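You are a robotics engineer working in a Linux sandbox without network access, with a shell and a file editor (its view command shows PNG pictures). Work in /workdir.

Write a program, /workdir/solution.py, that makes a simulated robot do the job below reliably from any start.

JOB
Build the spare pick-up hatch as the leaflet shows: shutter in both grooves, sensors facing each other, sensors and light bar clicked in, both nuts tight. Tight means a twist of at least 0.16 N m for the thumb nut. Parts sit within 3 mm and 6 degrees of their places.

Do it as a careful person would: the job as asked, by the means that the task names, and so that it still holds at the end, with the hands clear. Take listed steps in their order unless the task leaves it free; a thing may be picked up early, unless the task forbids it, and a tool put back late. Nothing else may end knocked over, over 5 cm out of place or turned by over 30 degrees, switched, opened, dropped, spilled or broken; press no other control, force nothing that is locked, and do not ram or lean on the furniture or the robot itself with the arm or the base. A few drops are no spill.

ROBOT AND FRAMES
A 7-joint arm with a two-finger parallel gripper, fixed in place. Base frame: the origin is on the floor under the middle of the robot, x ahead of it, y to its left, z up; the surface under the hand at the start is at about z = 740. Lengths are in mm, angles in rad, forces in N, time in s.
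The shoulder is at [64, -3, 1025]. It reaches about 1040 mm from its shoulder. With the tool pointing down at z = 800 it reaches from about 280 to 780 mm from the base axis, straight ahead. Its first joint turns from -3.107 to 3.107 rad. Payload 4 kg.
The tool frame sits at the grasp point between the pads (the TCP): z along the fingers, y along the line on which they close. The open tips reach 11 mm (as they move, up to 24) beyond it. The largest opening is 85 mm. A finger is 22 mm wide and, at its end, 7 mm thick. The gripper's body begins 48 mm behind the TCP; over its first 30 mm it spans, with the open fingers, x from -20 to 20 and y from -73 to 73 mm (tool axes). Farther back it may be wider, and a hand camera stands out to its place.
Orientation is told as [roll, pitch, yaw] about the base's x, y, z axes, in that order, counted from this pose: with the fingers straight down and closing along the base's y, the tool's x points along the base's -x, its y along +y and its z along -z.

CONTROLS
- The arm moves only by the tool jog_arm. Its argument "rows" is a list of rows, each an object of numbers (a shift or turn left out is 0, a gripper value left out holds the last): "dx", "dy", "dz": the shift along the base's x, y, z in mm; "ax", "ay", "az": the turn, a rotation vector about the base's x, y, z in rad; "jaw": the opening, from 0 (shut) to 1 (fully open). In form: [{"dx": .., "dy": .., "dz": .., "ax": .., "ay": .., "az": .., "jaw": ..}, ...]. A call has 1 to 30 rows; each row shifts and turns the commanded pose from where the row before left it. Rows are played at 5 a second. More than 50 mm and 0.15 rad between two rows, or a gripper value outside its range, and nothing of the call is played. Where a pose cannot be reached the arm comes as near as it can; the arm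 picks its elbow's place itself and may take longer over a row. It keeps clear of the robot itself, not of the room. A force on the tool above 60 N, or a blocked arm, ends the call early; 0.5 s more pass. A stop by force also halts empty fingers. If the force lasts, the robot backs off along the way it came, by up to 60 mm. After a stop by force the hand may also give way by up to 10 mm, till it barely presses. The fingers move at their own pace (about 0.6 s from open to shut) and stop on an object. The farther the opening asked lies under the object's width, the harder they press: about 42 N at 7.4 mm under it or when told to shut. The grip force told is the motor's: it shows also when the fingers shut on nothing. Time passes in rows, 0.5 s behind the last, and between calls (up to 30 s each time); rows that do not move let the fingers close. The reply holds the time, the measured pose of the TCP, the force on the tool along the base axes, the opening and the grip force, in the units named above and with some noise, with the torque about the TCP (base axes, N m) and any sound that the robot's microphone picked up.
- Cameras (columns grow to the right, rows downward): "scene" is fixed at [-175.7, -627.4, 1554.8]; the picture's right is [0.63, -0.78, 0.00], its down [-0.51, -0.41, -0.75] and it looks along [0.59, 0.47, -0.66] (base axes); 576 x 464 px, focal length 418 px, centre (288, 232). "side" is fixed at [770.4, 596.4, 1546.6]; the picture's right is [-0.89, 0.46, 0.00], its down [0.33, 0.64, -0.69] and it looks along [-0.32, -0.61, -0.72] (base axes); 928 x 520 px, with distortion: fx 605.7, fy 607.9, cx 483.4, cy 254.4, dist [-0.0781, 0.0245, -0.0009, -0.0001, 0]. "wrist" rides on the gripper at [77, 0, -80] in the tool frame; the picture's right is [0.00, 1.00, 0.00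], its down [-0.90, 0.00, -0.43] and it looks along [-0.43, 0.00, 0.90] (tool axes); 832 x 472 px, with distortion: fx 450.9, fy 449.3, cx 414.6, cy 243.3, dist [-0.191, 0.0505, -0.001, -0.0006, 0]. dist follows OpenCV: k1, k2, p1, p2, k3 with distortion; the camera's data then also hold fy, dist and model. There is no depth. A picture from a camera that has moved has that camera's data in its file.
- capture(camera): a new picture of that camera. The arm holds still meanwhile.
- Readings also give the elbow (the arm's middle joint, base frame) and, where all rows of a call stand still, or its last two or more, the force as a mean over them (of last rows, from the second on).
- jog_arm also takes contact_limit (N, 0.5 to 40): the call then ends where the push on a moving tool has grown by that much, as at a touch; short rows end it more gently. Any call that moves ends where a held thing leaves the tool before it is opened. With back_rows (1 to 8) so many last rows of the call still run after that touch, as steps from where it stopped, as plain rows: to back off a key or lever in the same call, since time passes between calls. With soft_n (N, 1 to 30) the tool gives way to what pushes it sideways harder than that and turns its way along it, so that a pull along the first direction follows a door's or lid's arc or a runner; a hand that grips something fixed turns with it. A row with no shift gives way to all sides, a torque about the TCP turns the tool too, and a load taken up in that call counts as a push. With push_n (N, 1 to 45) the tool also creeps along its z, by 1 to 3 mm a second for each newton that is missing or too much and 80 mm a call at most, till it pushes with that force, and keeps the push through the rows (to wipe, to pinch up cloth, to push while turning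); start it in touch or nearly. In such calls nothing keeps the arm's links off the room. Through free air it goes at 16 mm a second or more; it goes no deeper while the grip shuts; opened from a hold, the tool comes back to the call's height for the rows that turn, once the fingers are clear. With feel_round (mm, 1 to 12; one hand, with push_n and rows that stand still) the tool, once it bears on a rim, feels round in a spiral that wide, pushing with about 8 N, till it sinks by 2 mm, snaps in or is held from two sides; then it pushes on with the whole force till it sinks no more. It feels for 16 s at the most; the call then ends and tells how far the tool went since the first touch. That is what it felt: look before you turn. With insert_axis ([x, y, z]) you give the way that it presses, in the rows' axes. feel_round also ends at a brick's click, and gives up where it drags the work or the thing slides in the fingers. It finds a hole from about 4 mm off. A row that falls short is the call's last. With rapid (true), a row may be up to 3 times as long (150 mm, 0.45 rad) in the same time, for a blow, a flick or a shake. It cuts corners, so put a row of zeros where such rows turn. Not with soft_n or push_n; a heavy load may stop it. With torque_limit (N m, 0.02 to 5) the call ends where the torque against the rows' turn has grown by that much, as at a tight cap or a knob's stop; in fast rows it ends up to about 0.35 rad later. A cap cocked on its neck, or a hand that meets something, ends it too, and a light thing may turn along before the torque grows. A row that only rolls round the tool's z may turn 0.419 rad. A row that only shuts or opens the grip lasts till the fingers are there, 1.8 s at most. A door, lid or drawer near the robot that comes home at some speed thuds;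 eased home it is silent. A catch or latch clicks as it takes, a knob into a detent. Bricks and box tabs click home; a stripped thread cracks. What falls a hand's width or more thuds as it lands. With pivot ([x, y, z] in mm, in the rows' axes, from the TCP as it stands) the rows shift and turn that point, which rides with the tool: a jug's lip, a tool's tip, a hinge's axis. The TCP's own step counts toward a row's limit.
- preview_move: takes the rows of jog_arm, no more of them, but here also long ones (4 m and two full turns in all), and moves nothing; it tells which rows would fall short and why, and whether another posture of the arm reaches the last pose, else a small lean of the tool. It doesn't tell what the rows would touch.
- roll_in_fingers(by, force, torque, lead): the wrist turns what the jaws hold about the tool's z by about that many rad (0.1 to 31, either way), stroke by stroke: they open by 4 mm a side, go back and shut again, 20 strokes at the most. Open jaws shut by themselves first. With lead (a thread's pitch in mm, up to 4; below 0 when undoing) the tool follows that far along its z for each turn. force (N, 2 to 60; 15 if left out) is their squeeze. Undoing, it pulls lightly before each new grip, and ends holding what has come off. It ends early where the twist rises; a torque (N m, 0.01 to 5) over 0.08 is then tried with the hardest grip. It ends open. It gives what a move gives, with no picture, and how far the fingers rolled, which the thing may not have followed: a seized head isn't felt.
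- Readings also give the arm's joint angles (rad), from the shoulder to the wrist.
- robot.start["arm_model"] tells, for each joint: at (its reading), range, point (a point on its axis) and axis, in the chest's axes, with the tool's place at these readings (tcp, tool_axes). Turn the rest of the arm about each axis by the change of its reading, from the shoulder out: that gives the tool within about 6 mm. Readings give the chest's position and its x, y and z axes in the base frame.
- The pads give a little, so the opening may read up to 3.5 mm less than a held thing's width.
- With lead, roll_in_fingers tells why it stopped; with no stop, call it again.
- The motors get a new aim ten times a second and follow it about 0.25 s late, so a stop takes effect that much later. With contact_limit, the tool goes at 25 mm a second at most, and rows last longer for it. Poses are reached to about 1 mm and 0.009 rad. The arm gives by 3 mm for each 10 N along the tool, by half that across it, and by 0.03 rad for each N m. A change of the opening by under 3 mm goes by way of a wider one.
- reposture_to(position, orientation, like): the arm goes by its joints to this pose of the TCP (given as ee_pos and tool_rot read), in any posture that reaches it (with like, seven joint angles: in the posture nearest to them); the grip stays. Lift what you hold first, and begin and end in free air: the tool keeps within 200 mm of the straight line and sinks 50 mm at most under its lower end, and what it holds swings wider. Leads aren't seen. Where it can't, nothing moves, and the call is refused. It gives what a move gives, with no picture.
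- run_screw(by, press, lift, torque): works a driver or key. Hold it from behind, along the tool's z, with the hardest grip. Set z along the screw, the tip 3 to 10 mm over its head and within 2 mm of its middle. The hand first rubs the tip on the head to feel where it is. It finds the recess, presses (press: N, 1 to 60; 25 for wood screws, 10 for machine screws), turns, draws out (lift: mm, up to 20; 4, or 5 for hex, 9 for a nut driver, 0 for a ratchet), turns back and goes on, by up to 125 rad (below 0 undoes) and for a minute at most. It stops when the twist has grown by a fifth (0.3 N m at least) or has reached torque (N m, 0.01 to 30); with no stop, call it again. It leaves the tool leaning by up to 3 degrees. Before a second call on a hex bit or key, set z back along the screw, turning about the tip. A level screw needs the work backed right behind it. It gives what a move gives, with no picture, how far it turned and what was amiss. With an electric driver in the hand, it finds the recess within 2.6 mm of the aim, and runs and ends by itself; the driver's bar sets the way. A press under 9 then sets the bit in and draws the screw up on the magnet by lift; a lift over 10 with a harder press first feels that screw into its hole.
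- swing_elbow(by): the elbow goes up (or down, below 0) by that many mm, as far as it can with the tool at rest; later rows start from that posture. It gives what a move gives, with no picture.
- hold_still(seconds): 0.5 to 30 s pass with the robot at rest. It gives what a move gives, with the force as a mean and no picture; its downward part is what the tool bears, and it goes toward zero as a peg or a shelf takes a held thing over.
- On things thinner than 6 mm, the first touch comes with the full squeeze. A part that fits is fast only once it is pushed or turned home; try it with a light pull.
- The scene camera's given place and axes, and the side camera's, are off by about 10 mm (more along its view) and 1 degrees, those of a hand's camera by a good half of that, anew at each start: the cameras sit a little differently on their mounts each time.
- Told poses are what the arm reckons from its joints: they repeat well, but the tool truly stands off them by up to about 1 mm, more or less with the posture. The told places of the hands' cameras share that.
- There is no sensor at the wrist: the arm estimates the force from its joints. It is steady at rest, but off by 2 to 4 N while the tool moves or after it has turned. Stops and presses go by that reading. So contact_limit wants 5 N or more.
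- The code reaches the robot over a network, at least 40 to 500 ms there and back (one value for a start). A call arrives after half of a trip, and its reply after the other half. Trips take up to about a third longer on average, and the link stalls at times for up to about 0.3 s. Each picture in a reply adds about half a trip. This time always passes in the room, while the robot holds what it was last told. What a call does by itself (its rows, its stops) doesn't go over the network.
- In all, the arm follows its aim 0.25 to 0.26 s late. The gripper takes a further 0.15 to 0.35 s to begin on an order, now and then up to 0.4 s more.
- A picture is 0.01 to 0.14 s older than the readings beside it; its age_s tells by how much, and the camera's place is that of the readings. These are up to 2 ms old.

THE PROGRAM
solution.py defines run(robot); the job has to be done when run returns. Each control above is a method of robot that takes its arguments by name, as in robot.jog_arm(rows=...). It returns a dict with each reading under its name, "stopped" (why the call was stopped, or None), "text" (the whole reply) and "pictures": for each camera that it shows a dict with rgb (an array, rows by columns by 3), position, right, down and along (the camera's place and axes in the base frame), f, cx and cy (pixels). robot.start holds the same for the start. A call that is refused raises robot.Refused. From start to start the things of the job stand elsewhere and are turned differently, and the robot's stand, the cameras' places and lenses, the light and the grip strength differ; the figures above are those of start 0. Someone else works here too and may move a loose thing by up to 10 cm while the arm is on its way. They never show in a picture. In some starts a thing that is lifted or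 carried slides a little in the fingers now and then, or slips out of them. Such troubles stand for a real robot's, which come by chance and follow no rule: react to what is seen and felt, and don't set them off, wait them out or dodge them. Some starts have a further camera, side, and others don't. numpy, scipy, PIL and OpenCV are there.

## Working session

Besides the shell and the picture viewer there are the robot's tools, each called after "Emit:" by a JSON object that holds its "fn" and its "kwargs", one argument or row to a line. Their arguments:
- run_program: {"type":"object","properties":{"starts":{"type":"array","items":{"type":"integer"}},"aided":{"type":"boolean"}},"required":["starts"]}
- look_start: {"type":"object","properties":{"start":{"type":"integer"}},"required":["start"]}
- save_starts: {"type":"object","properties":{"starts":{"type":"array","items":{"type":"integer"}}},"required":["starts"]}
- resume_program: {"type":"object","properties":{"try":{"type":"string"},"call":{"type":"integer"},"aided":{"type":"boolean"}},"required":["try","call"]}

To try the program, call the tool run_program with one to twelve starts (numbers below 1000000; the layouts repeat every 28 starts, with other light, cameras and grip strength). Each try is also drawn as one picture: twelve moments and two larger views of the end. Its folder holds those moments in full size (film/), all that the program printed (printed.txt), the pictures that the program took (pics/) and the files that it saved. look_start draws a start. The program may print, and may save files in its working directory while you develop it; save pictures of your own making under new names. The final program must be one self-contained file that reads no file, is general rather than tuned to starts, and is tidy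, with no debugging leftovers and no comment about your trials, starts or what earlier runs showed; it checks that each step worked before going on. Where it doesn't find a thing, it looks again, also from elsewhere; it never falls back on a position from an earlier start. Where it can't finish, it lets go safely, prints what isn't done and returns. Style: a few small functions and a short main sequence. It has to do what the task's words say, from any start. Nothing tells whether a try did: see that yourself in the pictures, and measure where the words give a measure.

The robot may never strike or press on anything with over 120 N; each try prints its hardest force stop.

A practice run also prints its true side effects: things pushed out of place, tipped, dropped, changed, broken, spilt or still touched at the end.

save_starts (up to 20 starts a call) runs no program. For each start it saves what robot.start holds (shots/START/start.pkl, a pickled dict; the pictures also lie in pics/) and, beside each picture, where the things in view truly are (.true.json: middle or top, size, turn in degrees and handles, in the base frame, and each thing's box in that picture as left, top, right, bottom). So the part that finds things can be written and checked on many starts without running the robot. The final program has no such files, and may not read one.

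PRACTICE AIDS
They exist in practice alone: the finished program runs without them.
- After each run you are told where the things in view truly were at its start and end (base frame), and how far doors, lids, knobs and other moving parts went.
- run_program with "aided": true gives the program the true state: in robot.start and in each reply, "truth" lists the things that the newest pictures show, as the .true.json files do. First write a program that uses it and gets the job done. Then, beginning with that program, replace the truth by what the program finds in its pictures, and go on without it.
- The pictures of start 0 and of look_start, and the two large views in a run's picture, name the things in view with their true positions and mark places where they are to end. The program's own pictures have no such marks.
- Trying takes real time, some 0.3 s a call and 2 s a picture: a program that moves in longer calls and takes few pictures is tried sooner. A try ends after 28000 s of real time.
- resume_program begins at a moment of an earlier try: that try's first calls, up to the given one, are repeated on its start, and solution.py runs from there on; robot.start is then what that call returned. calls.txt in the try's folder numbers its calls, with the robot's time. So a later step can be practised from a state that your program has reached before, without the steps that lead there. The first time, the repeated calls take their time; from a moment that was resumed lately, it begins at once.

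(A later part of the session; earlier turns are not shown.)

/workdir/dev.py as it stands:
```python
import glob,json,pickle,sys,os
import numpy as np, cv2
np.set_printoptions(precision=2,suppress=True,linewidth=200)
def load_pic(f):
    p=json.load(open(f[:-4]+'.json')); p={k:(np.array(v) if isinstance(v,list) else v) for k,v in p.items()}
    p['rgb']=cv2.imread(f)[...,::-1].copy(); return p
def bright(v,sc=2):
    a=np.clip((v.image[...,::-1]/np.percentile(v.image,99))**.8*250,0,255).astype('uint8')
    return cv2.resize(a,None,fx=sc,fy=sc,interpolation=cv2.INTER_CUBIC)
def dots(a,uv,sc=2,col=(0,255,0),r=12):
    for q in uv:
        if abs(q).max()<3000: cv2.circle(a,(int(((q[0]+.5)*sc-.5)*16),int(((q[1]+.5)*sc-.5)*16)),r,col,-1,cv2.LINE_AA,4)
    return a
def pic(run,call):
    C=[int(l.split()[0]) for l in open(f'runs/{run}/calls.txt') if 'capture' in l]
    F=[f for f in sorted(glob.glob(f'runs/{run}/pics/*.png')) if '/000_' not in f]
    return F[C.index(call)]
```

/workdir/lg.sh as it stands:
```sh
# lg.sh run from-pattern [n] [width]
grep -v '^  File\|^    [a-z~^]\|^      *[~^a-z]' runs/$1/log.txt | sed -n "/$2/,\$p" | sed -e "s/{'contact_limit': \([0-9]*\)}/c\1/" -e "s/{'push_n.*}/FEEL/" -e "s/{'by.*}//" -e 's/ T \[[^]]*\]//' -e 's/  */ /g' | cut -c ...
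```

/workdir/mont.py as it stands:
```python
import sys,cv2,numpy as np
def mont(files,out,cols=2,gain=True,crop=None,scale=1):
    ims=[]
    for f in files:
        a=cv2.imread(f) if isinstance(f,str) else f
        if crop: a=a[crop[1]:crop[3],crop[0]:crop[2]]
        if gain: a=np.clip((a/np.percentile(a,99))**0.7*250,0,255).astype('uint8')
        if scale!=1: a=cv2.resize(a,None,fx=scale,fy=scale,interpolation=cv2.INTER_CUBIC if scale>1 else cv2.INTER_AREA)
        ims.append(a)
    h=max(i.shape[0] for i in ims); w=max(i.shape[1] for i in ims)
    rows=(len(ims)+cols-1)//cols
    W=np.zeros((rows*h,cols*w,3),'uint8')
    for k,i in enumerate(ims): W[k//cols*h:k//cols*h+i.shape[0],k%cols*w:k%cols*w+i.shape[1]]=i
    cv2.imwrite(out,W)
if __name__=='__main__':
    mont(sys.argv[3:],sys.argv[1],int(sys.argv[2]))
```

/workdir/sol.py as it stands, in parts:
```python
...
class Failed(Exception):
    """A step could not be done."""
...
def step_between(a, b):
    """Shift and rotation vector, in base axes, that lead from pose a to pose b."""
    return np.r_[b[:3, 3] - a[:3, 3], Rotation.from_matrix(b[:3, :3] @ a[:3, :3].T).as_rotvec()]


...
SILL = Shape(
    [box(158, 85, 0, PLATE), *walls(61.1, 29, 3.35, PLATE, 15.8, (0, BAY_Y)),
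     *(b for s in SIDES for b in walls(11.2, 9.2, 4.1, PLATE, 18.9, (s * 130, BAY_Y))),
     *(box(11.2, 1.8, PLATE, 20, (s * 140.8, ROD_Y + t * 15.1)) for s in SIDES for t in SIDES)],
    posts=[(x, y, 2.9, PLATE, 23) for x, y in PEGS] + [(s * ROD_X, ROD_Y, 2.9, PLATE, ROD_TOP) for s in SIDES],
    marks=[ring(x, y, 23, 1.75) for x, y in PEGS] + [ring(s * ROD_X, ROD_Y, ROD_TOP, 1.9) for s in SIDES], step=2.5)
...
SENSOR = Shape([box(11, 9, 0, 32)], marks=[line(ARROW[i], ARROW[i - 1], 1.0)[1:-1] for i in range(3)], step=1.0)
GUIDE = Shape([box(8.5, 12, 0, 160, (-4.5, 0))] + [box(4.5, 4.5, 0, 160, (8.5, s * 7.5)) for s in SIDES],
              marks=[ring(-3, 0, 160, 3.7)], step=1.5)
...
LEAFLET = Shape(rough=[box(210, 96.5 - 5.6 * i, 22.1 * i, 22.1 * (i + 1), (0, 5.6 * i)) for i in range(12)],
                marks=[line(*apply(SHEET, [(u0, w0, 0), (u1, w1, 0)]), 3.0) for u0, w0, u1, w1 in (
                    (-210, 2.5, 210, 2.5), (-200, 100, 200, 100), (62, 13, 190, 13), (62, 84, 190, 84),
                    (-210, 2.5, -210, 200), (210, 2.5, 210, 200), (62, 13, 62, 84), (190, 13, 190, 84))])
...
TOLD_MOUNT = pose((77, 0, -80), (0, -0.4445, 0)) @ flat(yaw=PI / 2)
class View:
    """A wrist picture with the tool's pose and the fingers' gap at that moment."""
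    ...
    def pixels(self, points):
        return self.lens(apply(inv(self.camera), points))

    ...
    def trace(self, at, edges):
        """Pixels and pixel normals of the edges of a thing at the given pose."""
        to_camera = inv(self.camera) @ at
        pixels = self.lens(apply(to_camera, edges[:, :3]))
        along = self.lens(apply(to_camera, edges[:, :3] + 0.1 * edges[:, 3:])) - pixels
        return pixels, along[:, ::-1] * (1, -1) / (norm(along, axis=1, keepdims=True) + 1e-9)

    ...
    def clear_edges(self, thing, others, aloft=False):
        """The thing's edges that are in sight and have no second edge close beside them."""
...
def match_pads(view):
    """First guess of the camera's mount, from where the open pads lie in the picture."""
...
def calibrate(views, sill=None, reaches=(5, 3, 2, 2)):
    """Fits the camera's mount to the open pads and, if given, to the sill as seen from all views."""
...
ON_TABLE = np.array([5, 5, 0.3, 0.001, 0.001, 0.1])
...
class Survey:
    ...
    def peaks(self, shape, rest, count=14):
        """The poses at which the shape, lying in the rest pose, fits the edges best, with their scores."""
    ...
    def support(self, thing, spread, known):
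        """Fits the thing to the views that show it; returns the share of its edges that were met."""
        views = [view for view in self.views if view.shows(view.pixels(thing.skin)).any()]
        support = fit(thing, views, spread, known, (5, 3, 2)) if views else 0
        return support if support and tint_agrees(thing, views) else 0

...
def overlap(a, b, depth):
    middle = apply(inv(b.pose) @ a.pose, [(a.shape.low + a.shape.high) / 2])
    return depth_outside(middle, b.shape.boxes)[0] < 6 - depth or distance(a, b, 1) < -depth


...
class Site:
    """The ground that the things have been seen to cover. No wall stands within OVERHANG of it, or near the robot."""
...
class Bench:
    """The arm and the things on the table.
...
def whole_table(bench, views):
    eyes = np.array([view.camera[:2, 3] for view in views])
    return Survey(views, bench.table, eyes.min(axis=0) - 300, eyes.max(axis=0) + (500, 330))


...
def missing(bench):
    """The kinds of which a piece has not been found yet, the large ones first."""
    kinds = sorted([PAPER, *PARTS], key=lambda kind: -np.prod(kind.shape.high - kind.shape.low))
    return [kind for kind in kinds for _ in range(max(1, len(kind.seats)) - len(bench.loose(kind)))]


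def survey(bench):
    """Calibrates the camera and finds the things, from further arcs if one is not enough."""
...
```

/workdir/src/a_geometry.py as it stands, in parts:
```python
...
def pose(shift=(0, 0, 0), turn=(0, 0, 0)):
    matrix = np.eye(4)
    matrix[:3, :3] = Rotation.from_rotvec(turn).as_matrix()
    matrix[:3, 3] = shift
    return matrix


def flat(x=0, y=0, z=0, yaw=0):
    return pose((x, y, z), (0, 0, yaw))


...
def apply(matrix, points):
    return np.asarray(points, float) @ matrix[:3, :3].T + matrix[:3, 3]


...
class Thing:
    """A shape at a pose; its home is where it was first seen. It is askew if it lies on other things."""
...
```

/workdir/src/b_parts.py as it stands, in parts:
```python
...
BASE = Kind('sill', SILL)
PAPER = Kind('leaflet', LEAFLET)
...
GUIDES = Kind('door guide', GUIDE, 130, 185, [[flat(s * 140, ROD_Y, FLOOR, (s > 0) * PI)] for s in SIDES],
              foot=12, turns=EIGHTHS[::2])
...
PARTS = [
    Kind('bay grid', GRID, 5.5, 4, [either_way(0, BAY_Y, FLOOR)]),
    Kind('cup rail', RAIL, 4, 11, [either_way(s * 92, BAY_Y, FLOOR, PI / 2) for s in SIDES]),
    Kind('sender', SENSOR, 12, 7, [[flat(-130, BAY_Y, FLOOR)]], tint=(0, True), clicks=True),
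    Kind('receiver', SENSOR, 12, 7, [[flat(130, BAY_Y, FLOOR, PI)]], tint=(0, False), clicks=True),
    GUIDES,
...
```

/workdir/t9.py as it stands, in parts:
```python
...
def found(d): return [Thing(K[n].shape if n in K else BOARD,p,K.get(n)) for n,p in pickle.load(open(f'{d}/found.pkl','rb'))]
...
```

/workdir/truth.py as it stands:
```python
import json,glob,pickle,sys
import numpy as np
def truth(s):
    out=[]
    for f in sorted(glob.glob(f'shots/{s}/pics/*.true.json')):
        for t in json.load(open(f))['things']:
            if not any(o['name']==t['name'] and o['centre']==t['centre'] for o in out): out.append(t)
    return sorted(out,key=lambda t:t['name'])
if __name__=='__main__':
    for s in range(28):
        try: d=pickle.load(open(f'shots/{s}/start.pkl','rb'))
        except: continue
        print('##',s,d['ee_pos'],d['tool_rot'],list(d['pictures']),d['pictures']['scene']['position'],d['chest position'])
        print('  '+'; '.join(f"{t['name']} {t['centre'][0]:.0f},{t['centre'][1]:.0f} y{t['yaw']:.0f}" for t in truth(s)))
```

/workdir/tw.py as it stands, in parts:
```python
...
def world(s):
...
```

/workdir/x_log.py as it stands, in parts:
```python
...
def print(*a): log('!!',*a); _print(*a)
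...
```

Emit:
{"fn": "run_program", "kwargs": {
  "starts": [12,24,1,7],
  "aided": true
}}

```text
start 12: the program ran to its end; ended at 128 s after 60 calls; force stops 0; side effects: none; picture: runs/022_start12/film.png
truly, at the start (base frame, mm): hatch sill middle [517.0, 324.0, 839.0], turned -129.0 degrees; door guide middle [228.0, 569.0, 832.0], turned -99.0 degrees; cup rail middle [674.0, 259.0, 747.0], turned -23.0 degrees; door guide middle [312.0, 541.0, 832.0], turned -119.0 degrees; cup rail middle [845.0, 111.0, 747.0], turned 51.0 degrees; bay grid middle [745.0, 8.0, 746.0], turned 114.0 degrees; shutter pane middle [290.0, 616.0, 828.0], turned -19.0 degrees; head bar middle [658.0, 153.0, 751.0], turned 47.0 degrees; beam sender middle [363.0, 405.0, 756.0], turned 95.0 degrees; beam receiver middle [202.0, 432.0, 756.0], turned 109.0 degrees; thumb nut middle [257.0, 374.0, 746.0], turned 49.0 degrees; thumb nut middle [542.0, 535.0, 746.0], turned 70.0 degrees; light bar middle [755.0, 169.0, 748.0], turned 39.0 degrees; parts board middle [280.0, 584.0, 761.0], turned -19.0 degrees
truly, at the end (base frame, mm): hatch sill middle [517.0, 324.0, 839.0], turned -129.0 degrees; door guide middle [228.0, 569.0, 832.0], turned -99.0 degrees; cup rail middle [674.0, 259.0, 747.0], turned -23.0 degrees; door guide middle [312.0, 541.0, 832.0], turned -119.0 degrees; cup rail middle [845.0, 111.0, 747.0], turned 51.0 degrees; bay grid middle [745.0, 8.0, 746.0], turned 114.0 degrees; shutter pane middle [290.0, 616.0, 828.0], turned -19.0 degrees; head bar middle [658.0, 153.0, 751.0], turned 47.0 degrees; beam sender middle [363.0, 405.0, 756.0], turned 95.0 degrees; beam receiver middle [202.0, 432.0, 756.0], turned 109.0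 degrees; thumb nut middle [257.0, 374.0, 746.0], turned 49.0 degrees; thumb nut middle [542.0, 535.0, 746.0], turned 70.0 degrees; light bar middle [755.0, 169.0, 748.0], turned 39.0 degrees; parts board middle [280.0, 584.0, 761.0], turned -19.0 degrees
Stopped: the sill or the parts board is not to be seen. Not built in: bay grid, cup rail, cup rail, sender, receiver, door guide, door guide, shutter, head bar, thumb nut, thumb nut, light bar

start 24: the program ran to its end; ended at 546 s after 242 calls; force stops 0; side effects: none; picture: runs/022_start24/film.png
truly, at the start (base frame, mm): hatch sill middle [596.0, 275.0, 839.0], turned 46.0 degrees; door guide middle [378.0, 554.0, 832.0], turned -140.0 degrees; cup rail middle [670.0, 148.0, 747.0], turned -67.0 degrees; door guide middle [422.0, 477.0, 832.0], turned -160.0 degrees; cup rail middle [879.0, 67.0, 747.0], turned -146.0 degrees; bay grid middle [737.0, -71.0, 746.0], turned 133.0 degrees; shutter pane middle [455.0, 548.0, 828.0], turned -60.0 degrees; head bar middle [906.0, 196.0, 751.0], turned 130.0 degrees; beam sender middle [293.0, 394.0, 756.0], turned -66.0 degrees; beam receiver middle [324.0, 329.0, 756.0], turned 100.0 degrees; thumb nut middle [353.0, 384.0, 746.0], turned -90.0 degrees; thumb nut middle [212.0, 550.0, 746.0], turned 89.0 degrees; light bar middle [766.0, 52.0, 748.0], turned -37.0 degrees
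truly, at the end (base frame, mm): hatch sill middle [579.0, 260.0, 839.0], turned 60.0 degrees; door guide middle [593.0, 414.0, 833.0], turned -119.0 degrees; cup rail middle [641.0, 331.0, 760.0], turned -119.0 degrees; door guide middle [454.0, 170.0, 833.0], turned 60.0 degrees; cup rail middle [550.0, 171.0, 760.0], turned -120.0 degrees; bay grid middle [595.0, 251.0, 759.0], turned -119.0 degrees; shutter pane middle [524.0, 293.0, 829.0], turned 60.0 degrees; head bar middle [906.0, 196.0, 751.0], turned 130.0 degrees; beam sender middle [531.0, 139.0, 769.0], turned 61.0 degrees; beam receiver middle [658.0, 363.0, 769.0], turned 60.0 degrees; thumb nut middle [353.0, 384.0, 746.0], turned -90.0 degrees; thumb nut middle [212.0, 550.0, 746.0], turned 89.0 degrees; light bar middle [766.0, 52.0, 748.0], turned -37.0 degrees
sill: stopped in row 18: the held thing left the tool; the commanded pose is now the measured one
sill: stopped in row 20: the held thing left the tool; the commanded pose is now the measured one
sill: it is not where it was seen
head bar: there is no way to take it
head bar: there is no way to take it
head bar: there is no way to take it
head bar: there is no way to take it
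head bar: there is no way to take it
head bar: there is no way to take it
Stopped: the head bar could not be put in its place. Not built in: head bar, thumb nut, thumb nut, light bar

start 1: the program ran to its end; ended at 404 s after 173 calls; force stops 0; side effects: none; picture: runs/022_start1/film.png
truly, at the start (base frame, mm): hatch sill middle [366.0, 363.0, 839.0], turned -49.0 degrees; door guide middle [94.0, 633.0, 832.0], turned -142.0 degrees; cup rail middle [545.0, -37.0, 747.0], turned -106.0 degrees; door guide middle [135.0, 554.0, 832.0], turned -162.0 degrees; cup rail middle [693.0, -27.0, 747.0], turned -155.0 degrees; bay grid middle [726.0, 103.0, 746.0], turned -116.0 degrees; shutter pane middle [171.0, 623.0, 828.0], turned -62.0 degrees; head bar middle [512.0, 187.0, 751.0], turned 42.0 degrees; beam sender middle [501.0, 596.0, 756.0], turned 121.0 degrees; beam receiver middle [-11.0, 471.0, 756.0], turned -163.0 degrees; thumb nut middle [139.0, 408.0, 746.0], turned 19.0 degrees; thumb nut middle [230.0, 263.0, 746.0], turned -180.0 degrees; light bar middle [551.0, 103.0, 748.0], turned 46.0 degrees; parts board middle [142.0, 608.0, 761.0], turned -62.0 degrees
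truly, at the end (base frame, mm): hatch sill middle [366.0, 363.0, 839.0], turned -49.0 degrees; door guide middle [94.0, 633.0, 832.0], turned -142.0 degrees; cup rail middle [291.0, 420.0, 760.0], turned 131.0 degrees; door guide middle [135.0, 554.0, 832.0], turned -162.0 degrees; cup rail middle [413.0, 281.0, 760.0], turned -49.0 degrees; bay grid middle [352.0, 352.0, 759.0], turned -49.0 degrees; shutter pane middle [171.0, 623.0, 828.0], turned -62.0 degrees; head bar middle [512.0, 187.0, 751.0], turned 42.0 degrees; beam sender middle [506.0, 590.0, 756.0], turned 123.0 degrees; beam receiver middle [-11.0, 471.0, 756.0], turned -163.0 degrees; thumb nut middle [139.0, 408.0, 746.0], turned 19.0 degrees; thumb nut middle [230.0, 263.0, 746.0], turned -180.0 degrees; light bar middle [551.0, 103.0, 748.0], turned 46.0 degrees; hatch leaflet middle [751.0, 421.0, 873.0], turned -51.0 degrees
sender: the fingers missed it
sender: the fingers missed it
sender: the fingers missed it
sender: the fingers missed it
sender: the fingers missed it
sender: the fingers missed it
Stopped: the sender could not be put in its place. Not built in: sender, receiver, door guide, door guide, shutter, head bar, thumb nut, thumb nut, light bar

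start 7: the program ran to its end; ended at 927 s after 290 calls; force stops 0; side effects: none; picture: runs/022_start7/film.png
truly, at the start (base frame, mm): hatch sill middle [400.0, 360.0, 839.0], turned 41.0 degrees; door guide middle [113.0, 654.0, 832.0], turned -121.0 degrees; cup rail middle [761.0, 36.0, 747.0], turned 137.0 degrees; door guide middle [180.0, 595.0, 832.0], turned -141.0 degrees; cup rail middle [561.0, 309.0, 747.0], turned -41.0 degrees; bay grid middle [614.0, -6.0, 746.0], turned 148.0 degrees; shutter pane middle [188.0, 673.0, 828.0], turned -41.0 degrees; head bar middle [523.0, 202.0, 751.0], turned 46.0 degrees; beam sender middle [42.0, 460.0, 756.0], turned 120.0 degrees; beam receiver middle [306.0, 482.0, 756.0], turned 46.0 degrees; thumb nut middle [268.0, 504.0, 746.0], turned 161.0 degrees; thumb nut middle [400.0, 568.0, 746.0], turned 95.0 degrees; light bar middle [688.0, 189.0, 748.0], turned 97.0 degrees
truly, at the end (base frame, mm): hatch sill middle [400.0, 360.0, 839.0], turned 41.0 degrees; door guide middle [463.0, 501.0, 833.0], turned -139.0 degrees; cup rail middle [481.0, 407.0, 760.0], turned 41.0 degrees; door guide middle [251.0, 317.0, 833.0], turned 41.0 degrees; cup rail middle [342.0, 287.0, 760.0], turned -139.0 degrees; bay grid middle [412.0, 347.0, 759.0], turned -139.0 degrees; shutter pane middle [358.0, 410.0, 829.0], turned 41.0 degrees; head bar middle [357.0, 409.0, 924.0], turned 41.0 degrees; beam sender middle [314.0, 262.0, 769.0], turned 41.0 degrees; beam receiver middle [508.0, 431.0, 769.0], turned 41.0 degrees; thumb nut middle [465.0, 503.0, 937.0], turned 154.0 degrees; thumb nut middle [249.0, 315.0, 937.0], turned 144.0 degrees; light bar middle [357.0, 409.0, 940.0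], turned 41.0 degrees
bay grid: the fingers missed it
bay grid: stopped in row 4: the held thing left the tool; the commanded pose is now the measured one
The hatch is built.
```

```bash
cd /workdir; cat runs/022_start12/log.txt | cut -c1-300; sh lg.sh 022_start24 'things' 24 420; echo; sh lg.sh 022_start1 '== sender' 16 220; echo; sh lg.sh 022_start7 '== bay' 30 220
```

```text
!! Stopped: the sill or the parts board is not to be seen. Not built in: bay grid, cup rail, cup rail, sender, receiver, door guide, door guide, shutter, head bar, thumb nut, thumb nut, light bar
wall 262 sim 127.7 cpu 71 calls 60 pics 27
things [('sill', 597, 274, 46), ('leaflet', 970, 340, -47), ('head bar', 907, 195, 130), ('door guide', 424, 476, -161), ('door guide', 380, 553, -140), ('parts board', 426, 528, -60), ('shutter', 458, 546, -60), ('bay grid', 738, -72, 133), ('light bar', 766, 51, 143), ('cup rail', 881, 66, 123), ('cup rail', 672, 147, 23), ('sender', 295, 395, -67), ('receiver', 325, 330, -80), ('thumb nut', 355, 383, 39), ('thumb 
 shift sill [92. 17. 39.16] [-35.36 35.36 0. ] [-32.5 20. 0. 0. 0. 166.4] span 771.0514446045783 722.8465676913142
 #26 fit sill 0.76 [ 0.6 -0.4 0.2 0.2 -0.2 3.3] true-est [-1. 1.9 0.3] tilt 0
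 #30 jog_ 25 101.0 [611.4, 351.6, 778.9] F [1.0, -1.2, 0.2] gap 0.0 19.3 stopped in row 18: the held thing left the tool
!! sill: stopped in row 18: the held thing left the tool; the commanded pose is now the measured one
 shift sill [92. 17. 39.16] [-35.36 35.36 0. ] [-32.5 20. 0. -0. 0. 166.4] span 771.3830079872738 723.0669228458377
 #35 fit sill 0.74 [-9.5 9. -0.2 0.3 0.4 56.9] true-est [-0.7 1.8 0.1] tilt 0
 #39 jog_ 25 118.7 [587.2, 350.6, 778.1] F [-1.2, 1.4, -0.4] gap 0.0 21.5 stopped in row 20: the held thing left the tool
!! sill: stopped in row 20: the held thing left the tool; the commanded pose is now the measured one
 shift sill [-92. 17. 39.16] [-28.28 -28.28 0. ] [-26. -16. -0. -0. 0. 133.2] span 756.2648139585448 723.0646856314639
 #44 fit sill 0.54 [-12.4 12.7 0. 0.2 -0. 77.1] true-est [-2.2 -0. 0.1] tilt 0
!! sill: it is not where it was seen
found again sill call 52 [566.4 271.1 740.4 0.6 -0.1 944.3] up [0. 0. 1.] askew False [([565.0, 272.0, 839.0], 0, [740.0, 937.0])]
 shift sill [-92. -53. 39.16] [ -0. -30. 0.] [ -5.7 -20.1 0. -0. -0. 107.5] span 733.8428992073232 723.0818178685529
 #55 fit sill 0.75 [-0. 0. -0.1 -0.1 0.3 1.5] true-est [-0.1 -1.7 -0.2] tilt 0
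 #66 fit sill 0.81 [4.1 0.5 0.1 0.2 0.3 1.7] true-est [ 0. -2.4 -0.1] tilt 0
== bay grid [ 738.1 -72.1 740.8 0. 0.1 2324.6] call 66 t 179.4
 take w 56.0 80.0 tool [ 0. 0. 25.5] axis [ 0. 0. -1.] wrist [683.82 1.21 -0.71]
 #69 fit bay grid 0.91 [-0.2 0.6 -0.2 0. 0. -2.9] true-est [-1.7 -0.6 0.6] tilt 0
 #73 memo 0.79 2824 [0.5 0. 0.3] true-est [-0.9 -0.1 0.4] tilt 0
 #76 hold [-0.1 -0. -0.1] true-est [ 0.5 -1.5 0.2] tilt 0
 #76 fit sill 0.88 [ 0.7 0.3 -0.1 0.1 0.2 -1.2] true-est [-0.5 -2. 0.1] tilt 0
 #79 hold [-0. 0.1 2.2] true-est [ 0.1 -1.4 0.6] tilt 0
 lower to -3: 0.4 [-0. 0.6 0.4 1.7 -0.9 4.2] F [-1.4, -1.1, 1.3]

== sender [ 501.3 594.3 739.8 0. 0. 2128.3] call 77 t 184.4
 fetch to [ 430. 480. 739.6 0. 0. 2356.2]
 take w 22.0 46.0 tool [ 0. 1.7 28.4] axis [-0. -0.17 -0.98] wrist [690.64 1.07 -0.44]
 #80 fit sender 0.84 [ 0.4 0.8 0. 0. -0. 10.6] true-est [ 1.5 0.4 -0.1] tilt 0
!! sender: the fingers missed it
found again sender call 92 [ 501.4 593.4 739.9 0.1 0.1 2117.8] up [0. 0. 1.] askew False [([501.0, 595.0, 756.0], 0, [740.0, 772.0])]
== sender [ 501.4 593.4 739.9 0.1 0.1 2117.8] call 92 t 217.0
 fetch to [ 430. 480. 739.6 0. 0. 2356.2]
 take w 22.0 46.0 tool [ 0. 1.7 28.4] axis [-0. -0.17 -0.98] wrist [690.16 1.07 -0.45]
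 #96 fit sender 0.84 [ 0. 0.6 0. -0. -0. 18.1] true-est [ 1.2 -0.1 0. ] tilt 0
!! sender: the fingers missed it
found again sender call 108 [ 502.2 592.2 740.1 0.2 0. 2133.7] up [0. 0. 1.] askew False [([502.0, 594.0, 756.0], 0, [740.0, 772.0])]
== sender [ 502.2 592.2 740.1 0.2 0. 2133.7] call 108 t 254.1
 fetch to [ 430. 480. 739.6 0. 0. 2356.2]
 take w 22.0 46.0 tool [ 0. 1.7 28.4] axis [-0. -0.17 -0.98] wrist [689.39 1.07 -0.43]
 #112 fit sender 0.87 [ 0.3 0.6 0. -0. -0.1 11. ] true-est [1.3 0.1 0.2] tilt 0

== bay grid [ 612.7 -5.8 740.8 0.1 0. 2580.7] call 21 t 29.5
 take w 56.0 80.0 tool [ 0. 0. 25.5] axis [ 0. 0. -1.] wrist [555.07 0.81 -0.55]
 #26 fit bay grid 0.94 [-0.2 0.1 -0.2 -0. 0.1 -2.3] true-est [ 1. -0.7 0.6] tilt 0
!! bay grid: the fingers missed it
found again bay grid call 38 [ 632.1 14.5 740.5 -0. 0.1 2570.1] up [0. 0. 1.] askew False [([633.0, 14.0, 746.0], 0, [740.0, 752.0])]
== bay grid [ 632.1 14.5 740.5 -0. 0.1 2570.1] call 38 t 101.3
 take w 56.0 80.0 tool [ 0. 0. 25.5] axis [ 0. 0. -1.] wrist [574.49 0.86 -0.6 ]
 #42 fit bay grid 0.96 [-0.3 0.4 -0.1 0. -0.1 -1. ] true-est [ 0.8 -0.5 0.4] tilt 0
 #46 memo 0.73 2767 [-0. 0.1 1.4] true-est [ 0.7 -0.6 0.7] tilt 0
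 #47 jog_ 4 139.8 [632.3, 13.7, 800.1] F [-1.2, -0.2, -0.4] gap 0.0 24.2 stopped in row 4: the held thing left the tool
!! bay grid: stopped in row 4: the held thing left the tool; the commanded pose is now the measured one
found again bay grid call 56 [ 630.8 14.2 740.4 -0.1 0.2 2568.6] up [0. 0. 1.] askew False [([632.0, 14.0, 746.0], 0, [740.0, 752.0])]
== bay grid [ 630.8 14.2 740.4 -0.1 0.2 2568.6] call 56 t 158.7
 take w 56.0 80.0 tool [ 0. 0. 25.5] axis [ 0. 0. -1.] wrist [573.22 0.86 -0.6 ]
 #60 fit bay grid 0.96 [-0.1 0.2 0. 0. -0.2 -2.5] true-est [ 1. -0.7 0.4] tilt 0
 #64 memo 0.76 2724 [-0.2 0.1 -0.5] true-est [ 1.2 -1.1 0.4] tilt 0
 #67 hold [ 0. 0. -1.1] true-est [0.5 0.7 0.2] tilt 0
 #67 fit sill 0.81 [-0.2 0.2 0.2 0.3 -0.5 -1.2] true-est [0.8 0.5 0.2] tilt 0
 #70 hold [ 0.1 0.1 -0.8] true-est [1. 0.2 0.5] tilt 0
 lower to -3: 0.4 [-0.3 -0. 0.2 2.1 -2.5 -3.5] F [-0.7, -0.5, 2.0]
 #73 fit sill 0.65 [0.1 0.2 0.1 0.4 0.1 2.4] true-est [0.6 0.7 0. ] tilt 0
 #73 fit bay grid 0.97 [-0.1 0.1 0.2 -0.5 0.2 -3.5] true-est [1. 0.3 0.3] tilt 0
 seated [ 0.1 -18.1 12.8 -0.4 -0.8 3138. ]
== cup rail [561.1 308.5 740.4 -0. 0. 848.3] call 73 t 191.9
 take w 16.0 28.0 tool [ 0. 0. 28.6] axis [ 0. 0. -1.] wrist [590.84 0.91 0.3 ]
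 #76 fit cup rail 0.81 [-0. 0.4 -0. -0. -0.1 -5.6] true-est [0.4 0. 0.9] tilt 0
 #80 memo 0.80 467 [ 0. 0.1 -0. ] true-est [ 0.3 0.3 -0.4] tilt 0
 #83 hold [ 0. -0.1 0. ] true-est [ 0.4 -0.6 0.5] tilt 0
 #83 fit sill 0.88 [-0.3 -0.2 0.5 0.5 0.5 -0.1] true-est [ 0.5 -0.8 0.4] tilt 0
 #86 hold [ 0. -0.1 0. ] true-est [-0.1 -0.7 0.8] tilt 0
```

```bash
cd /workdir && cat t8.py | head -40; cat rec.py | head -40; cat pm.py
```

```text
from ds import *
import sol,time
class FA: 
    def __init__(s): s.robot=None; s.aim=np.eye(4); s.aim[2,3]=1200
    def __getattr__(s,n): return lambda *a,**k:None
for d in sys.argv[1:]:
    V=survey_views(d); W=true_world(d); t0=time.time()
    b=Bench.__new__(Bench); b.arm=FA(); b.things=[]; b.table=740.; b.sill=b.held=None
    sol.work_bearing=lambda r:0; sol.leaned_into_reach=lambda t:t
    n=[0]
    def sw(b,r):
        n[0]+=1
        if n[0]>1: raise Failed('2nd sweep for '+str([k.name for k in missing(b)]))
        return V
    sol.sweep=sw
    o=[]
    try: survey(b)
    except Failed as e: o.append(str(e))
    for th in b.things:
        k=th.kind
        e=min([(norm((th.pose-w.pose)[:2,3]),np.degrees(step_between(th.pose,w.pose)[5])) for w in W if w.shape is th.shape and (th.shape is not SENSOR or w.kind is k)]+[(999,0)])
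        bad=e[0]>4 or (abs(e[1])>4 and th.shape in(SILL,SENSOR,GUIDE,LEAFLET))
        o.append(f'{k.name.split()[-1] if k else "board"}:{e[0]:.1f}'+(f'!!({e[1]:.0f})' if bad and e[0]<999 else ''))
    print(d,f'{time.time()-t0:.0f}s',f'{b.table:.1f}',*o,flush=True)
    pickle.dump([(t.kind.name if t.kind else 'board',t.pose) for t in b.things],open(f'{d}/found.pkl','wb'))
from dev import *
from sol import *
import sol
K={k.name:k for k in PARTS+[BASE,PAPER]}
def records(run):
    R=[]; f=open(f'runs/{run}/fits.pkl','rb')
    while True:
        try: R.append(pickle.load(f))
        except EOFError: break
    for r in R: r['run']=run
    return R
def mk(n,p): return Thing(K[n].shape if n in K else BOARD,p,K.get(n))
_V={}
def view(r):
    View.mount=r['mount']; k=r['run'],r['call']
    if k not in _V:
        if len(_V)>40: _V.clear()
        _V[k]=View(load_pic(pic(*k)),r['gap'])
    return _V[k]
def others(r): return [mk(n,p) for n,p in r['others']]
def show(T): return np.r_[T[:3,3],Rotation.from_matrix(T[:3,:3]).as_rotvec()*1000].round(1)
def holds(run):
    S=[]; R=records(run)
    for i,r in enumerate(R):
        if r['held']:
            if not S or not np.array_equal(S[-1][-1]['grip'],r['grip']) or (not R[i-1]['held'] and R[i-1]['name']==r['name']): S.append([])
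            S[-1].append(r)
    return S
def draw(r,at,sc=2,aloft=None):
    v=view(r); a=bright(v,sc); t=mk(r['name'],at)
    return dots(a,v.trace(at,v.clear_edges(t,others(r),r['held']))[0],sc,r=8*sc)
from dev import *
from mont import mont
fs=[]
for a in sys.argv[1:]:
    r,c=a.split(':'); fs+=[pic(r,int(k)) for k in c.split(',')]
mont(fs,'v/a.png',2)
```

```bash
cd /workdir && cat ds.py dev.py | head -70; cat > t8.py <<'E'
from dev import *
from sol import *
import sol,time,glob,sys,pickle
from tw import world
np.set_printoptions(precision=2,suppress=True,linewidth=200)
class FA: 
    def __init__(s): s.robot=None; s.aim=np.eye(4); s.aim[2,3]=1200; s.gap=85
    def __getattr__(s,n): return lambda *a,**k:None
def sweeps(d):
    fs=sorted(glob.glob(f'runs/{d}/pics/*wrist.png'))[1:]; V=[]
    for f in fs[:27]:
        v=View(load_pic(f),85.3)
        if abs((v.tool@TOLD_MOUNT)[2,3]-1180)>5: break
        V.append(v)
    return [V[i:i+9] for i in range(0,len(V)-8,9)]
def offline(d):
    View.mount=TOLD_MOUNT; S=sweeps(d); W=world(int(d.split('start')[1])%28); t0=time.time()
    b=Bench.__new__(Bench); b.arm=FA(); b.things=[]; b.table=740.; b.sill=b.held=None; b.site=Site()
    sol.work_bearing=lambda r:0; sol.leaned_into_reach=lambda t:t
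    n=[0]
    def sw(b,r):
        n[0]+=1
        if n[0]>1: o.append('sweep for '+str([k.name for k in missing(b)]))
        if n[0]>len(S): raise Failed('no more')
        return S[n[0]-1]
    sol.sweep=sw
    o=[]
    try: survey(b)
    except Failed as e: o.append(str(e))
    for th in b.things:
        k=th.kind
        e=min([(norm((th.pose-w.pose)[:2,3]),np.degrees(step_between(th.pose,w.pose)[5])) for w in W if w.shape is th.shape and (th.shape is not SENSOR or w.kind is k)]+[(999,0)])
        bad=e[0]>4 or (abs(e[1])>4 and th.shape in(SILL,SENSOR,GUIDE))
        o.append(f'{k.name.split()[-1]}:{e[0]:.1f}'+(f'!!({e[1]:.0f})' if bad and th.shape is not LEAFLET else ''))
    print(d,f'{time.time()-t0:.0f}s',f'{b.table:.1f}',*o,flush=True)
    pickle.dump([(t.kind.name,t.pose) for t in b.things],open(f'runs/{d}/found.pkl','wb'))
    return b,S,W
if __name__=='__main__':
    for d in sys.argv[1:]: offline(d)
E
timeout 500 python t8.py 022_start12
```

```text
from tw import *
from dev import *
import json,re
def survey_views(d,n=9):
    f=sorted(glob.glob(f'{d}/pics/*wrist.png'))[1:n+1]
    V=[View(load_pic(x),85.0) for x in f]
    c=f'{d}/mount.npy'
    if os.path.exists(c): View.mount=np.load(c)
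    else: View.mount=match_pads(V[0]); calibrate(V); np.save(c,View.mount)
    return V
def true_world(d):
    s=int(d.split('start')[1])%28
    T=json.load(open(f'{d}/truth.json')) if os.path.exists(f'{d}/truth.json') else truth(s)
    return [from_truth(t) for t in T]
import glob,json,pickle,sys,os
import numpy as np, cv2
np.set_printoptions(precision=2,suppress=True,linewidth=200)
def load_pic(f):
    p=json.load(open(f[:-4]+'.json')); p={k:(np.array(v) if isinstance(v,list) else v) for k,v in p.items()}
    p['rgb']=cv2.imread(f)[...,::-1].copy(); return p
def bright(v,sc=2):
    a=np.clip((v.image[...,::-1]/np.percentile(v.image,99))**.8*250,0,255).astype('uint8')
    return cv2.resize(a,None,fx=sc,fy=sc,interpolation=cv2.INTER_CUBIC)
def dots(a,uv,sc=2,col=(0,255,0),r=12):
    for q in uv:
        if abs(q).max()<3000: cv2.circle(a,(int(((q[0]+.5)*sc-.5)*16),int(((q[1]+.5)*sc-.5)*16)),r,col,-1,cv2.LINE_AA,4)
    return a
def pic(run,call):
    C=[int(l.split()[0]) for l in open(f'runs/{run}/calls.txt') if 'capture' in l]
    F=[f for f in sorted(glob.glob(f'runs/{run}/pics/*.png')) if '/000_' not in f]
    return F[C.index(call)]
022_start12 61s 740.3 sweep for ['shutter', 'door guide'] sweep for ['shutter', 'door guide'] the sill or the parts board is not to be seen sill:1.5 leaflet:999.0 bar:1.5 guide:1.6 grid:1.2 bar:2.8 rail:1.6 rail:1.4 sender:1.3 receiver:0.8 nut:1.0 nut:1.6
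```

```bash
cd /workdir && cat > t17.py <<'E'
from t8 import *
View.mount=TOLD_MOUNT
d='022_start12'; S=sweeps(d); W=world(12); F=pickle.load(open(f'runs/{d}/found.pkl','rb'))
KK={k.name:k for k in PARTS+[BASE,PAPER]}
known=[Thing(KK[n].shape,p,KK[n]) for n,p in F]
View.mount=match_pads(S[0][-1]); calibrate(S[0]); calibrate(S[0][4:7],known[0]); print([ (n,p[:2,3]) for n,p in F if 'guide' in n])
class B: table=740.3
for V in S[:2]:
    T=whole_table(B,V)
    for sc,at in T.peaks(GUIDE,flat(z=12),8):
        th=Thing(GUIDE,at,GUIDES); ov=any(overlap(th,o,3) for o in known); s=T.support(th,ON_TABLE,[k for k in known if k.kind is not GUIDES]); print(round(sc,2),at[:2,3],round(np.degrees(np.arctan2(at[1,0],at[0,0]))),ov,round(s,2),th.pose[:2,3])
    for w in W:
        if w.kind is GUIDES: th=Thing(GUIDE,w.pose,GUIDES); print('true',w.pose[:2,3],T.support(th,ON_TABLE,[k for k in known if k.kind is not GUIDES]),th.pose[:2,3])
ims=[]
for v in S[0][5:9]:
    a=bright(v,1)
    for w in W:
        if w.kind is GUIDES: dots(a,v.pixels(apply(w.pose,[(0,0,160)])),1,r=30)
    ims.append(a)
cv2.imwrite('v/a.png',np.vstack([np.hstack(ims[:2]),np.hstack(ims[2:])]))
E
timeout 300 python t17.py
```

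```text
[('door guide', array([312.47, 539.49]))]
0.53 [311.74 539.11] -114 True 0.94 [312.53 539.33]
0.53 [227.74 567.61] -96 True 0.96 [228.24 567.93]
0.26 [716.74 272.11] 109 False 0.37 [716.14 271.89]
0.26 [625.24  81.61] 46 False 0.31 [625.48  82.49]
0.26 [ 482.74 -498.89] -141 False 0.36 [ 483.52 -501.19]
0.25 [775.24 311.11] 109 False 0.42 [774.59 310.42]
0.25 [ 631.24 -599.39] -141 False 0.32 [ 628.5  -597.97]
0.24 [653.74 209.11] -150 False 0.36 [653.94 208.19]
true [228. 569.] 0.9594767543848521 [228.25 567.98]
true [312. 541.] 0.9423255655775636 [312.54 539.36]
0.53 [312.08 539.73] -114 True 0.96 [312.45 539.16]
0.49 [228.08 568.23] -96 True 0.97 [228.14 567.58]
0.31 [531.08 364.23] -41 False 0.15 [531.93 363.6 ]
0.27 [610.58 229.23] -114 False 0.19 [610.78 227.96]
0.27 [654.08 209.73] -150 False 0.34 [654.2  208.82]
0.27 [717.08 271.23] 109 False 0.35 [716.53 270.74]
0.27 [765.08 206.73] 109 False 0.4 [765.49 206.86]
0.26 [624.08  80.73] 46 False 0.32 [624.71  81.83]
true [228. 569.] 0.9752912090641987 [228.14 567.68]
true [312. 541.] 0.9646406215055562 [312.45 539.19]
```

View /workdir/v/a.png

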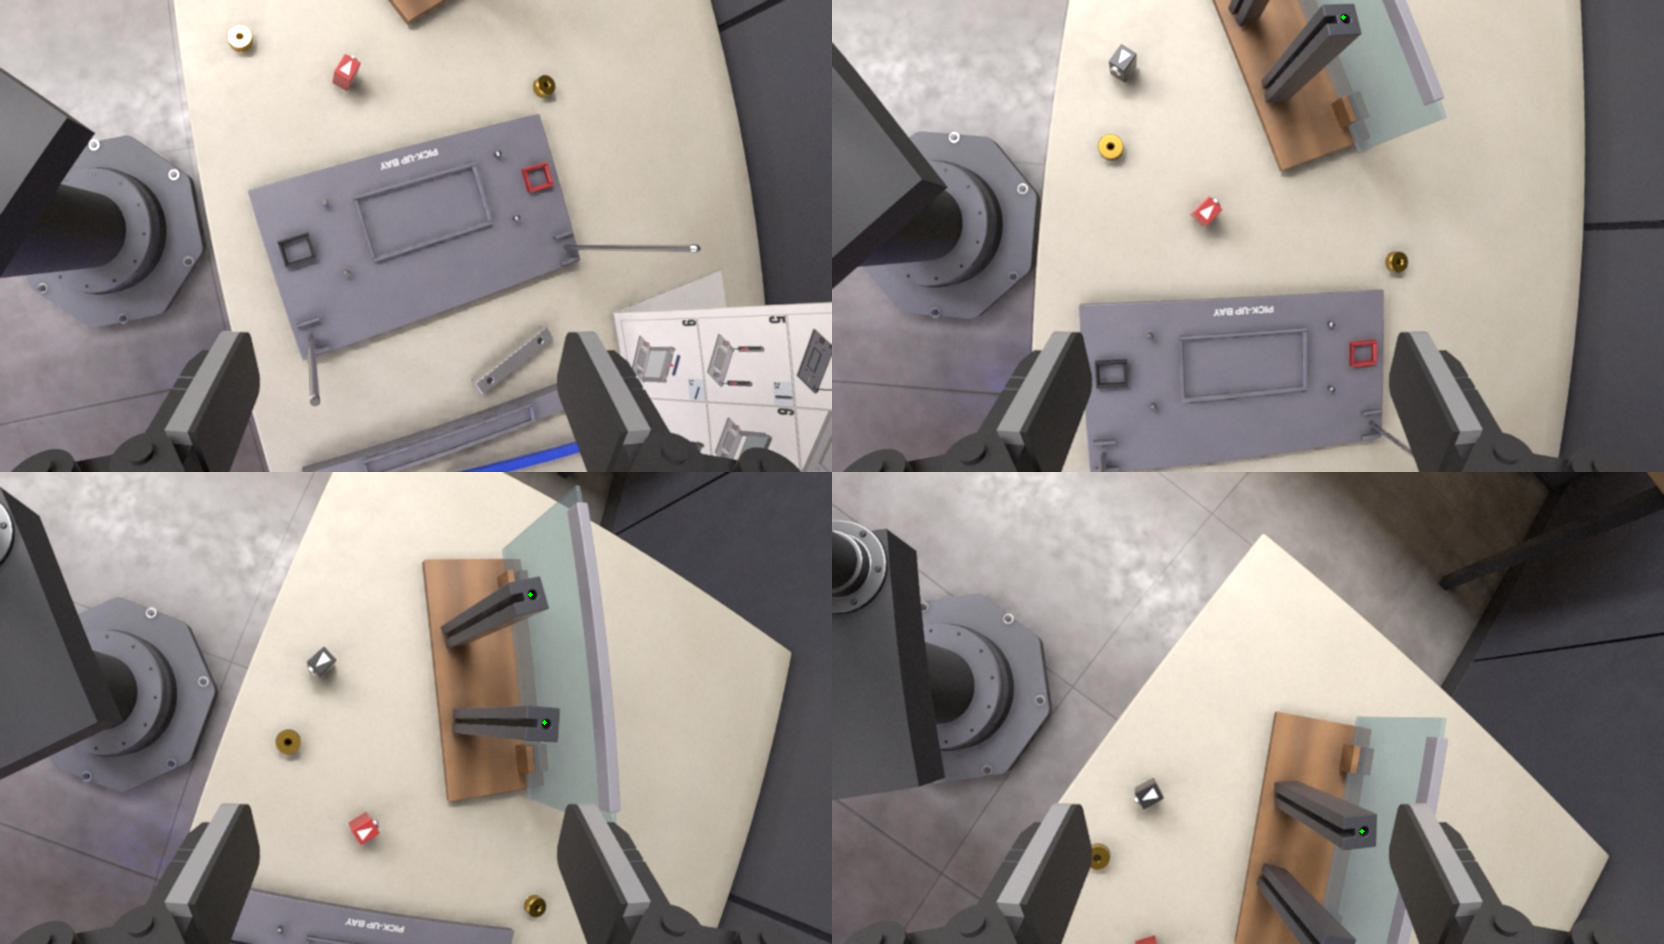

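```bash
cd /workdir && cat > t17.py <<'E'
from t8 import *
for d in sys.argv[1:]:
    View.mount=TOLD_MOUNT
    S=sweeps(d); W=world(int(d.split('start')[1])%28)
    View.mount=match_pads(S[0][-1]); calibrate(S[0])
    class B: table=740.3
    T=whole_table(B,S[0]); print(d)
    known=[w for w in W if w.shape is SILL]
    for sc,at in T.peaks(LEAFLET,flat(),5):
        th=Thing(LEAFLET,at,PAPER); s=T.support(th,ON_TABLE,known); print(' ',round(sc,2),at[:2,3],round(np.degrees(np.arctan2(at[1,0],at[0,0]))),round(s,2),th.pose[:2,3],any(overlap(th,o,3) for o in known))
E
timeout 500 python t17.py 022_start12 022_start24 022_start1 022_start7 016_start12;  python -c "
import pickle;print([(n,p[:2,3].round()) for n,p in pickle.load(open('runs/022_start12/found.pkl','rb'))][:3])"
```

```text
022_start12
  0.48 [ 494.05 -493.6 ] -135 0.28 [ 492.85 -493.72] False
  0.41 [167.05 664.4 ] -135 0.65 [167.31 663.96] False
  0.39 [ 797.05 -124.6 ] 46 0.39 [ 801.18 -123.4 ] False
  0.39 [ 812.05 -109.6 ] 46 0.41 [ 816.63 -107.56] False
  0.38 [ 779.05 -145.6 ] 46 0.32 [ 780.62 -144.74] False
022_start24
  0.37 [ 780.22 -226.18] 47 0.34 [ 781.8  -225.29] False
  0.37 [939.22 370.82] -47 0.57 [940.41 371.47] False
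  0.36 [969.22 337.82] -47 0.99 [970.01 339.75] False
  0.35 [909.22 403.82] -47 0.46 [910.06 403.71] False
  0.34 [ 414.22 -334.18] 45 0.29 [ 414.45 -336.26] False
022_start1
  0.59 [785.3  72.4] 46 0.34 [786.5   72.95] False
  0.56 [752.3 417.4] -51 0.92 [750.19 420.17] False
  0.52 [776.3  30.4] 45 0.7 [774.14  27.27] False
  0.39 [602.3 297.4] 128 0.51 [602.33 297.4 ] True
  0.38 [593.3 309.4] 128 0.46 [593.21 308.82] True
022_start7
  0.59 [788.28  77.4 ] 45 0.29 [788.38  77.41] False
  0.52 [785.28  41.4 ] 45 0.66 [784.26  38.1 ] False
  0.5 [722.28 485.4 ] -42 0.97 [721.89 487.14] False
  0.4 [605.28  65.4 ] 97 0.5 [606.39  62.1 ] False
  0.38 [443.28 215.4 ] 46 0.24 [444.61 214.34] True
016_start12
  0.5 [866.4  -55.13] 45 0.18 [867.89 -52.38] False
  0.43 [983.4  295.87] -43 0.9 [983.95 297.34] False
  0.4 [854.4  154.87] 138 0.7 [853.78 155.69] False
  0.4 [ 701.4  -289.13] 46 0.7 [ 703.23 -287.94] False
  0.4 [ 713.4  -277.13] 45 0.72 [ 713.83 -278.21] False
[('sill', array([518., 323.])), ('leaflet', array([167., 664.])), ('head bar', array([658., 152.]))]
```

```bash
cd /workdir && cat > t17.py <<'E'
from t8 import *
d='022_start12'
View.mount=TOLD_MOUNT
S=sweeps(d); W=world(int(d.split('start')[1])%28)
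View.mount=match_pads(S[0][-1]); calibrate(S[0])
class B: table=740.3
known=[w for w in W if w.shape is SILL]; L=flat(984,297.3,740.3,np.radians(-43))
for V in S:
    T=whole_table(B,V); print(T.low,T.size*12+T.low)
    for i,(sc,at) in enumerate(T.peaks(LEAFLET,flat(),100)):
        if norm((at-L)[:2,3])<80:
            th=Thing(LEAFLET,at,PAPER); s=T.support(th,ON_TABLE,known); print(' ',i,round(sc,2),at[:2,3],round(np.degrees(np.arctan2(at[1,0],at[0,0]))),round(s,2),th.pose[:2,3])
    th=Thing(LEAFLET,L,PAPER); print('true',T.support(th,ON_TABLE,known),th.pose[:2,3])
ims=[]
for v in S[0][2:6]:
    a=bright(v,1); dots(a,v.trace(th.pose,v.clear_edges(th,[]))[0],1,r=12); ims.append(a[:,416:])
cv2.imwrite('v/a.png',np.hstack(ims))
E
timeout 500 python t17.py
```

```text
[-175.7  -620.35] [1000.3   771.65]
  23 0.3 [929.05 346.4 ] -43 0.53 [929.16 347.12]
  29 0.3 [980.05 298.4 ] -43 0.95 [983.54 297.18]
true 0.9450084808630046 [983.57 297.18]
[-175.36 -604.73] [1000.64  775.27]
  72 0.21 [950.39 326.02] -43 0.37 [947.19 328.59]
true 0.9999999999999996 [983.79 298.09]
[-146.77 -610.29] [1161.23  961.71]
  2 0.53 [981.98 296.46] -43 0.86 [982.9  296.62]
true 0.9271382779711435 [983.88 297.08]
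```

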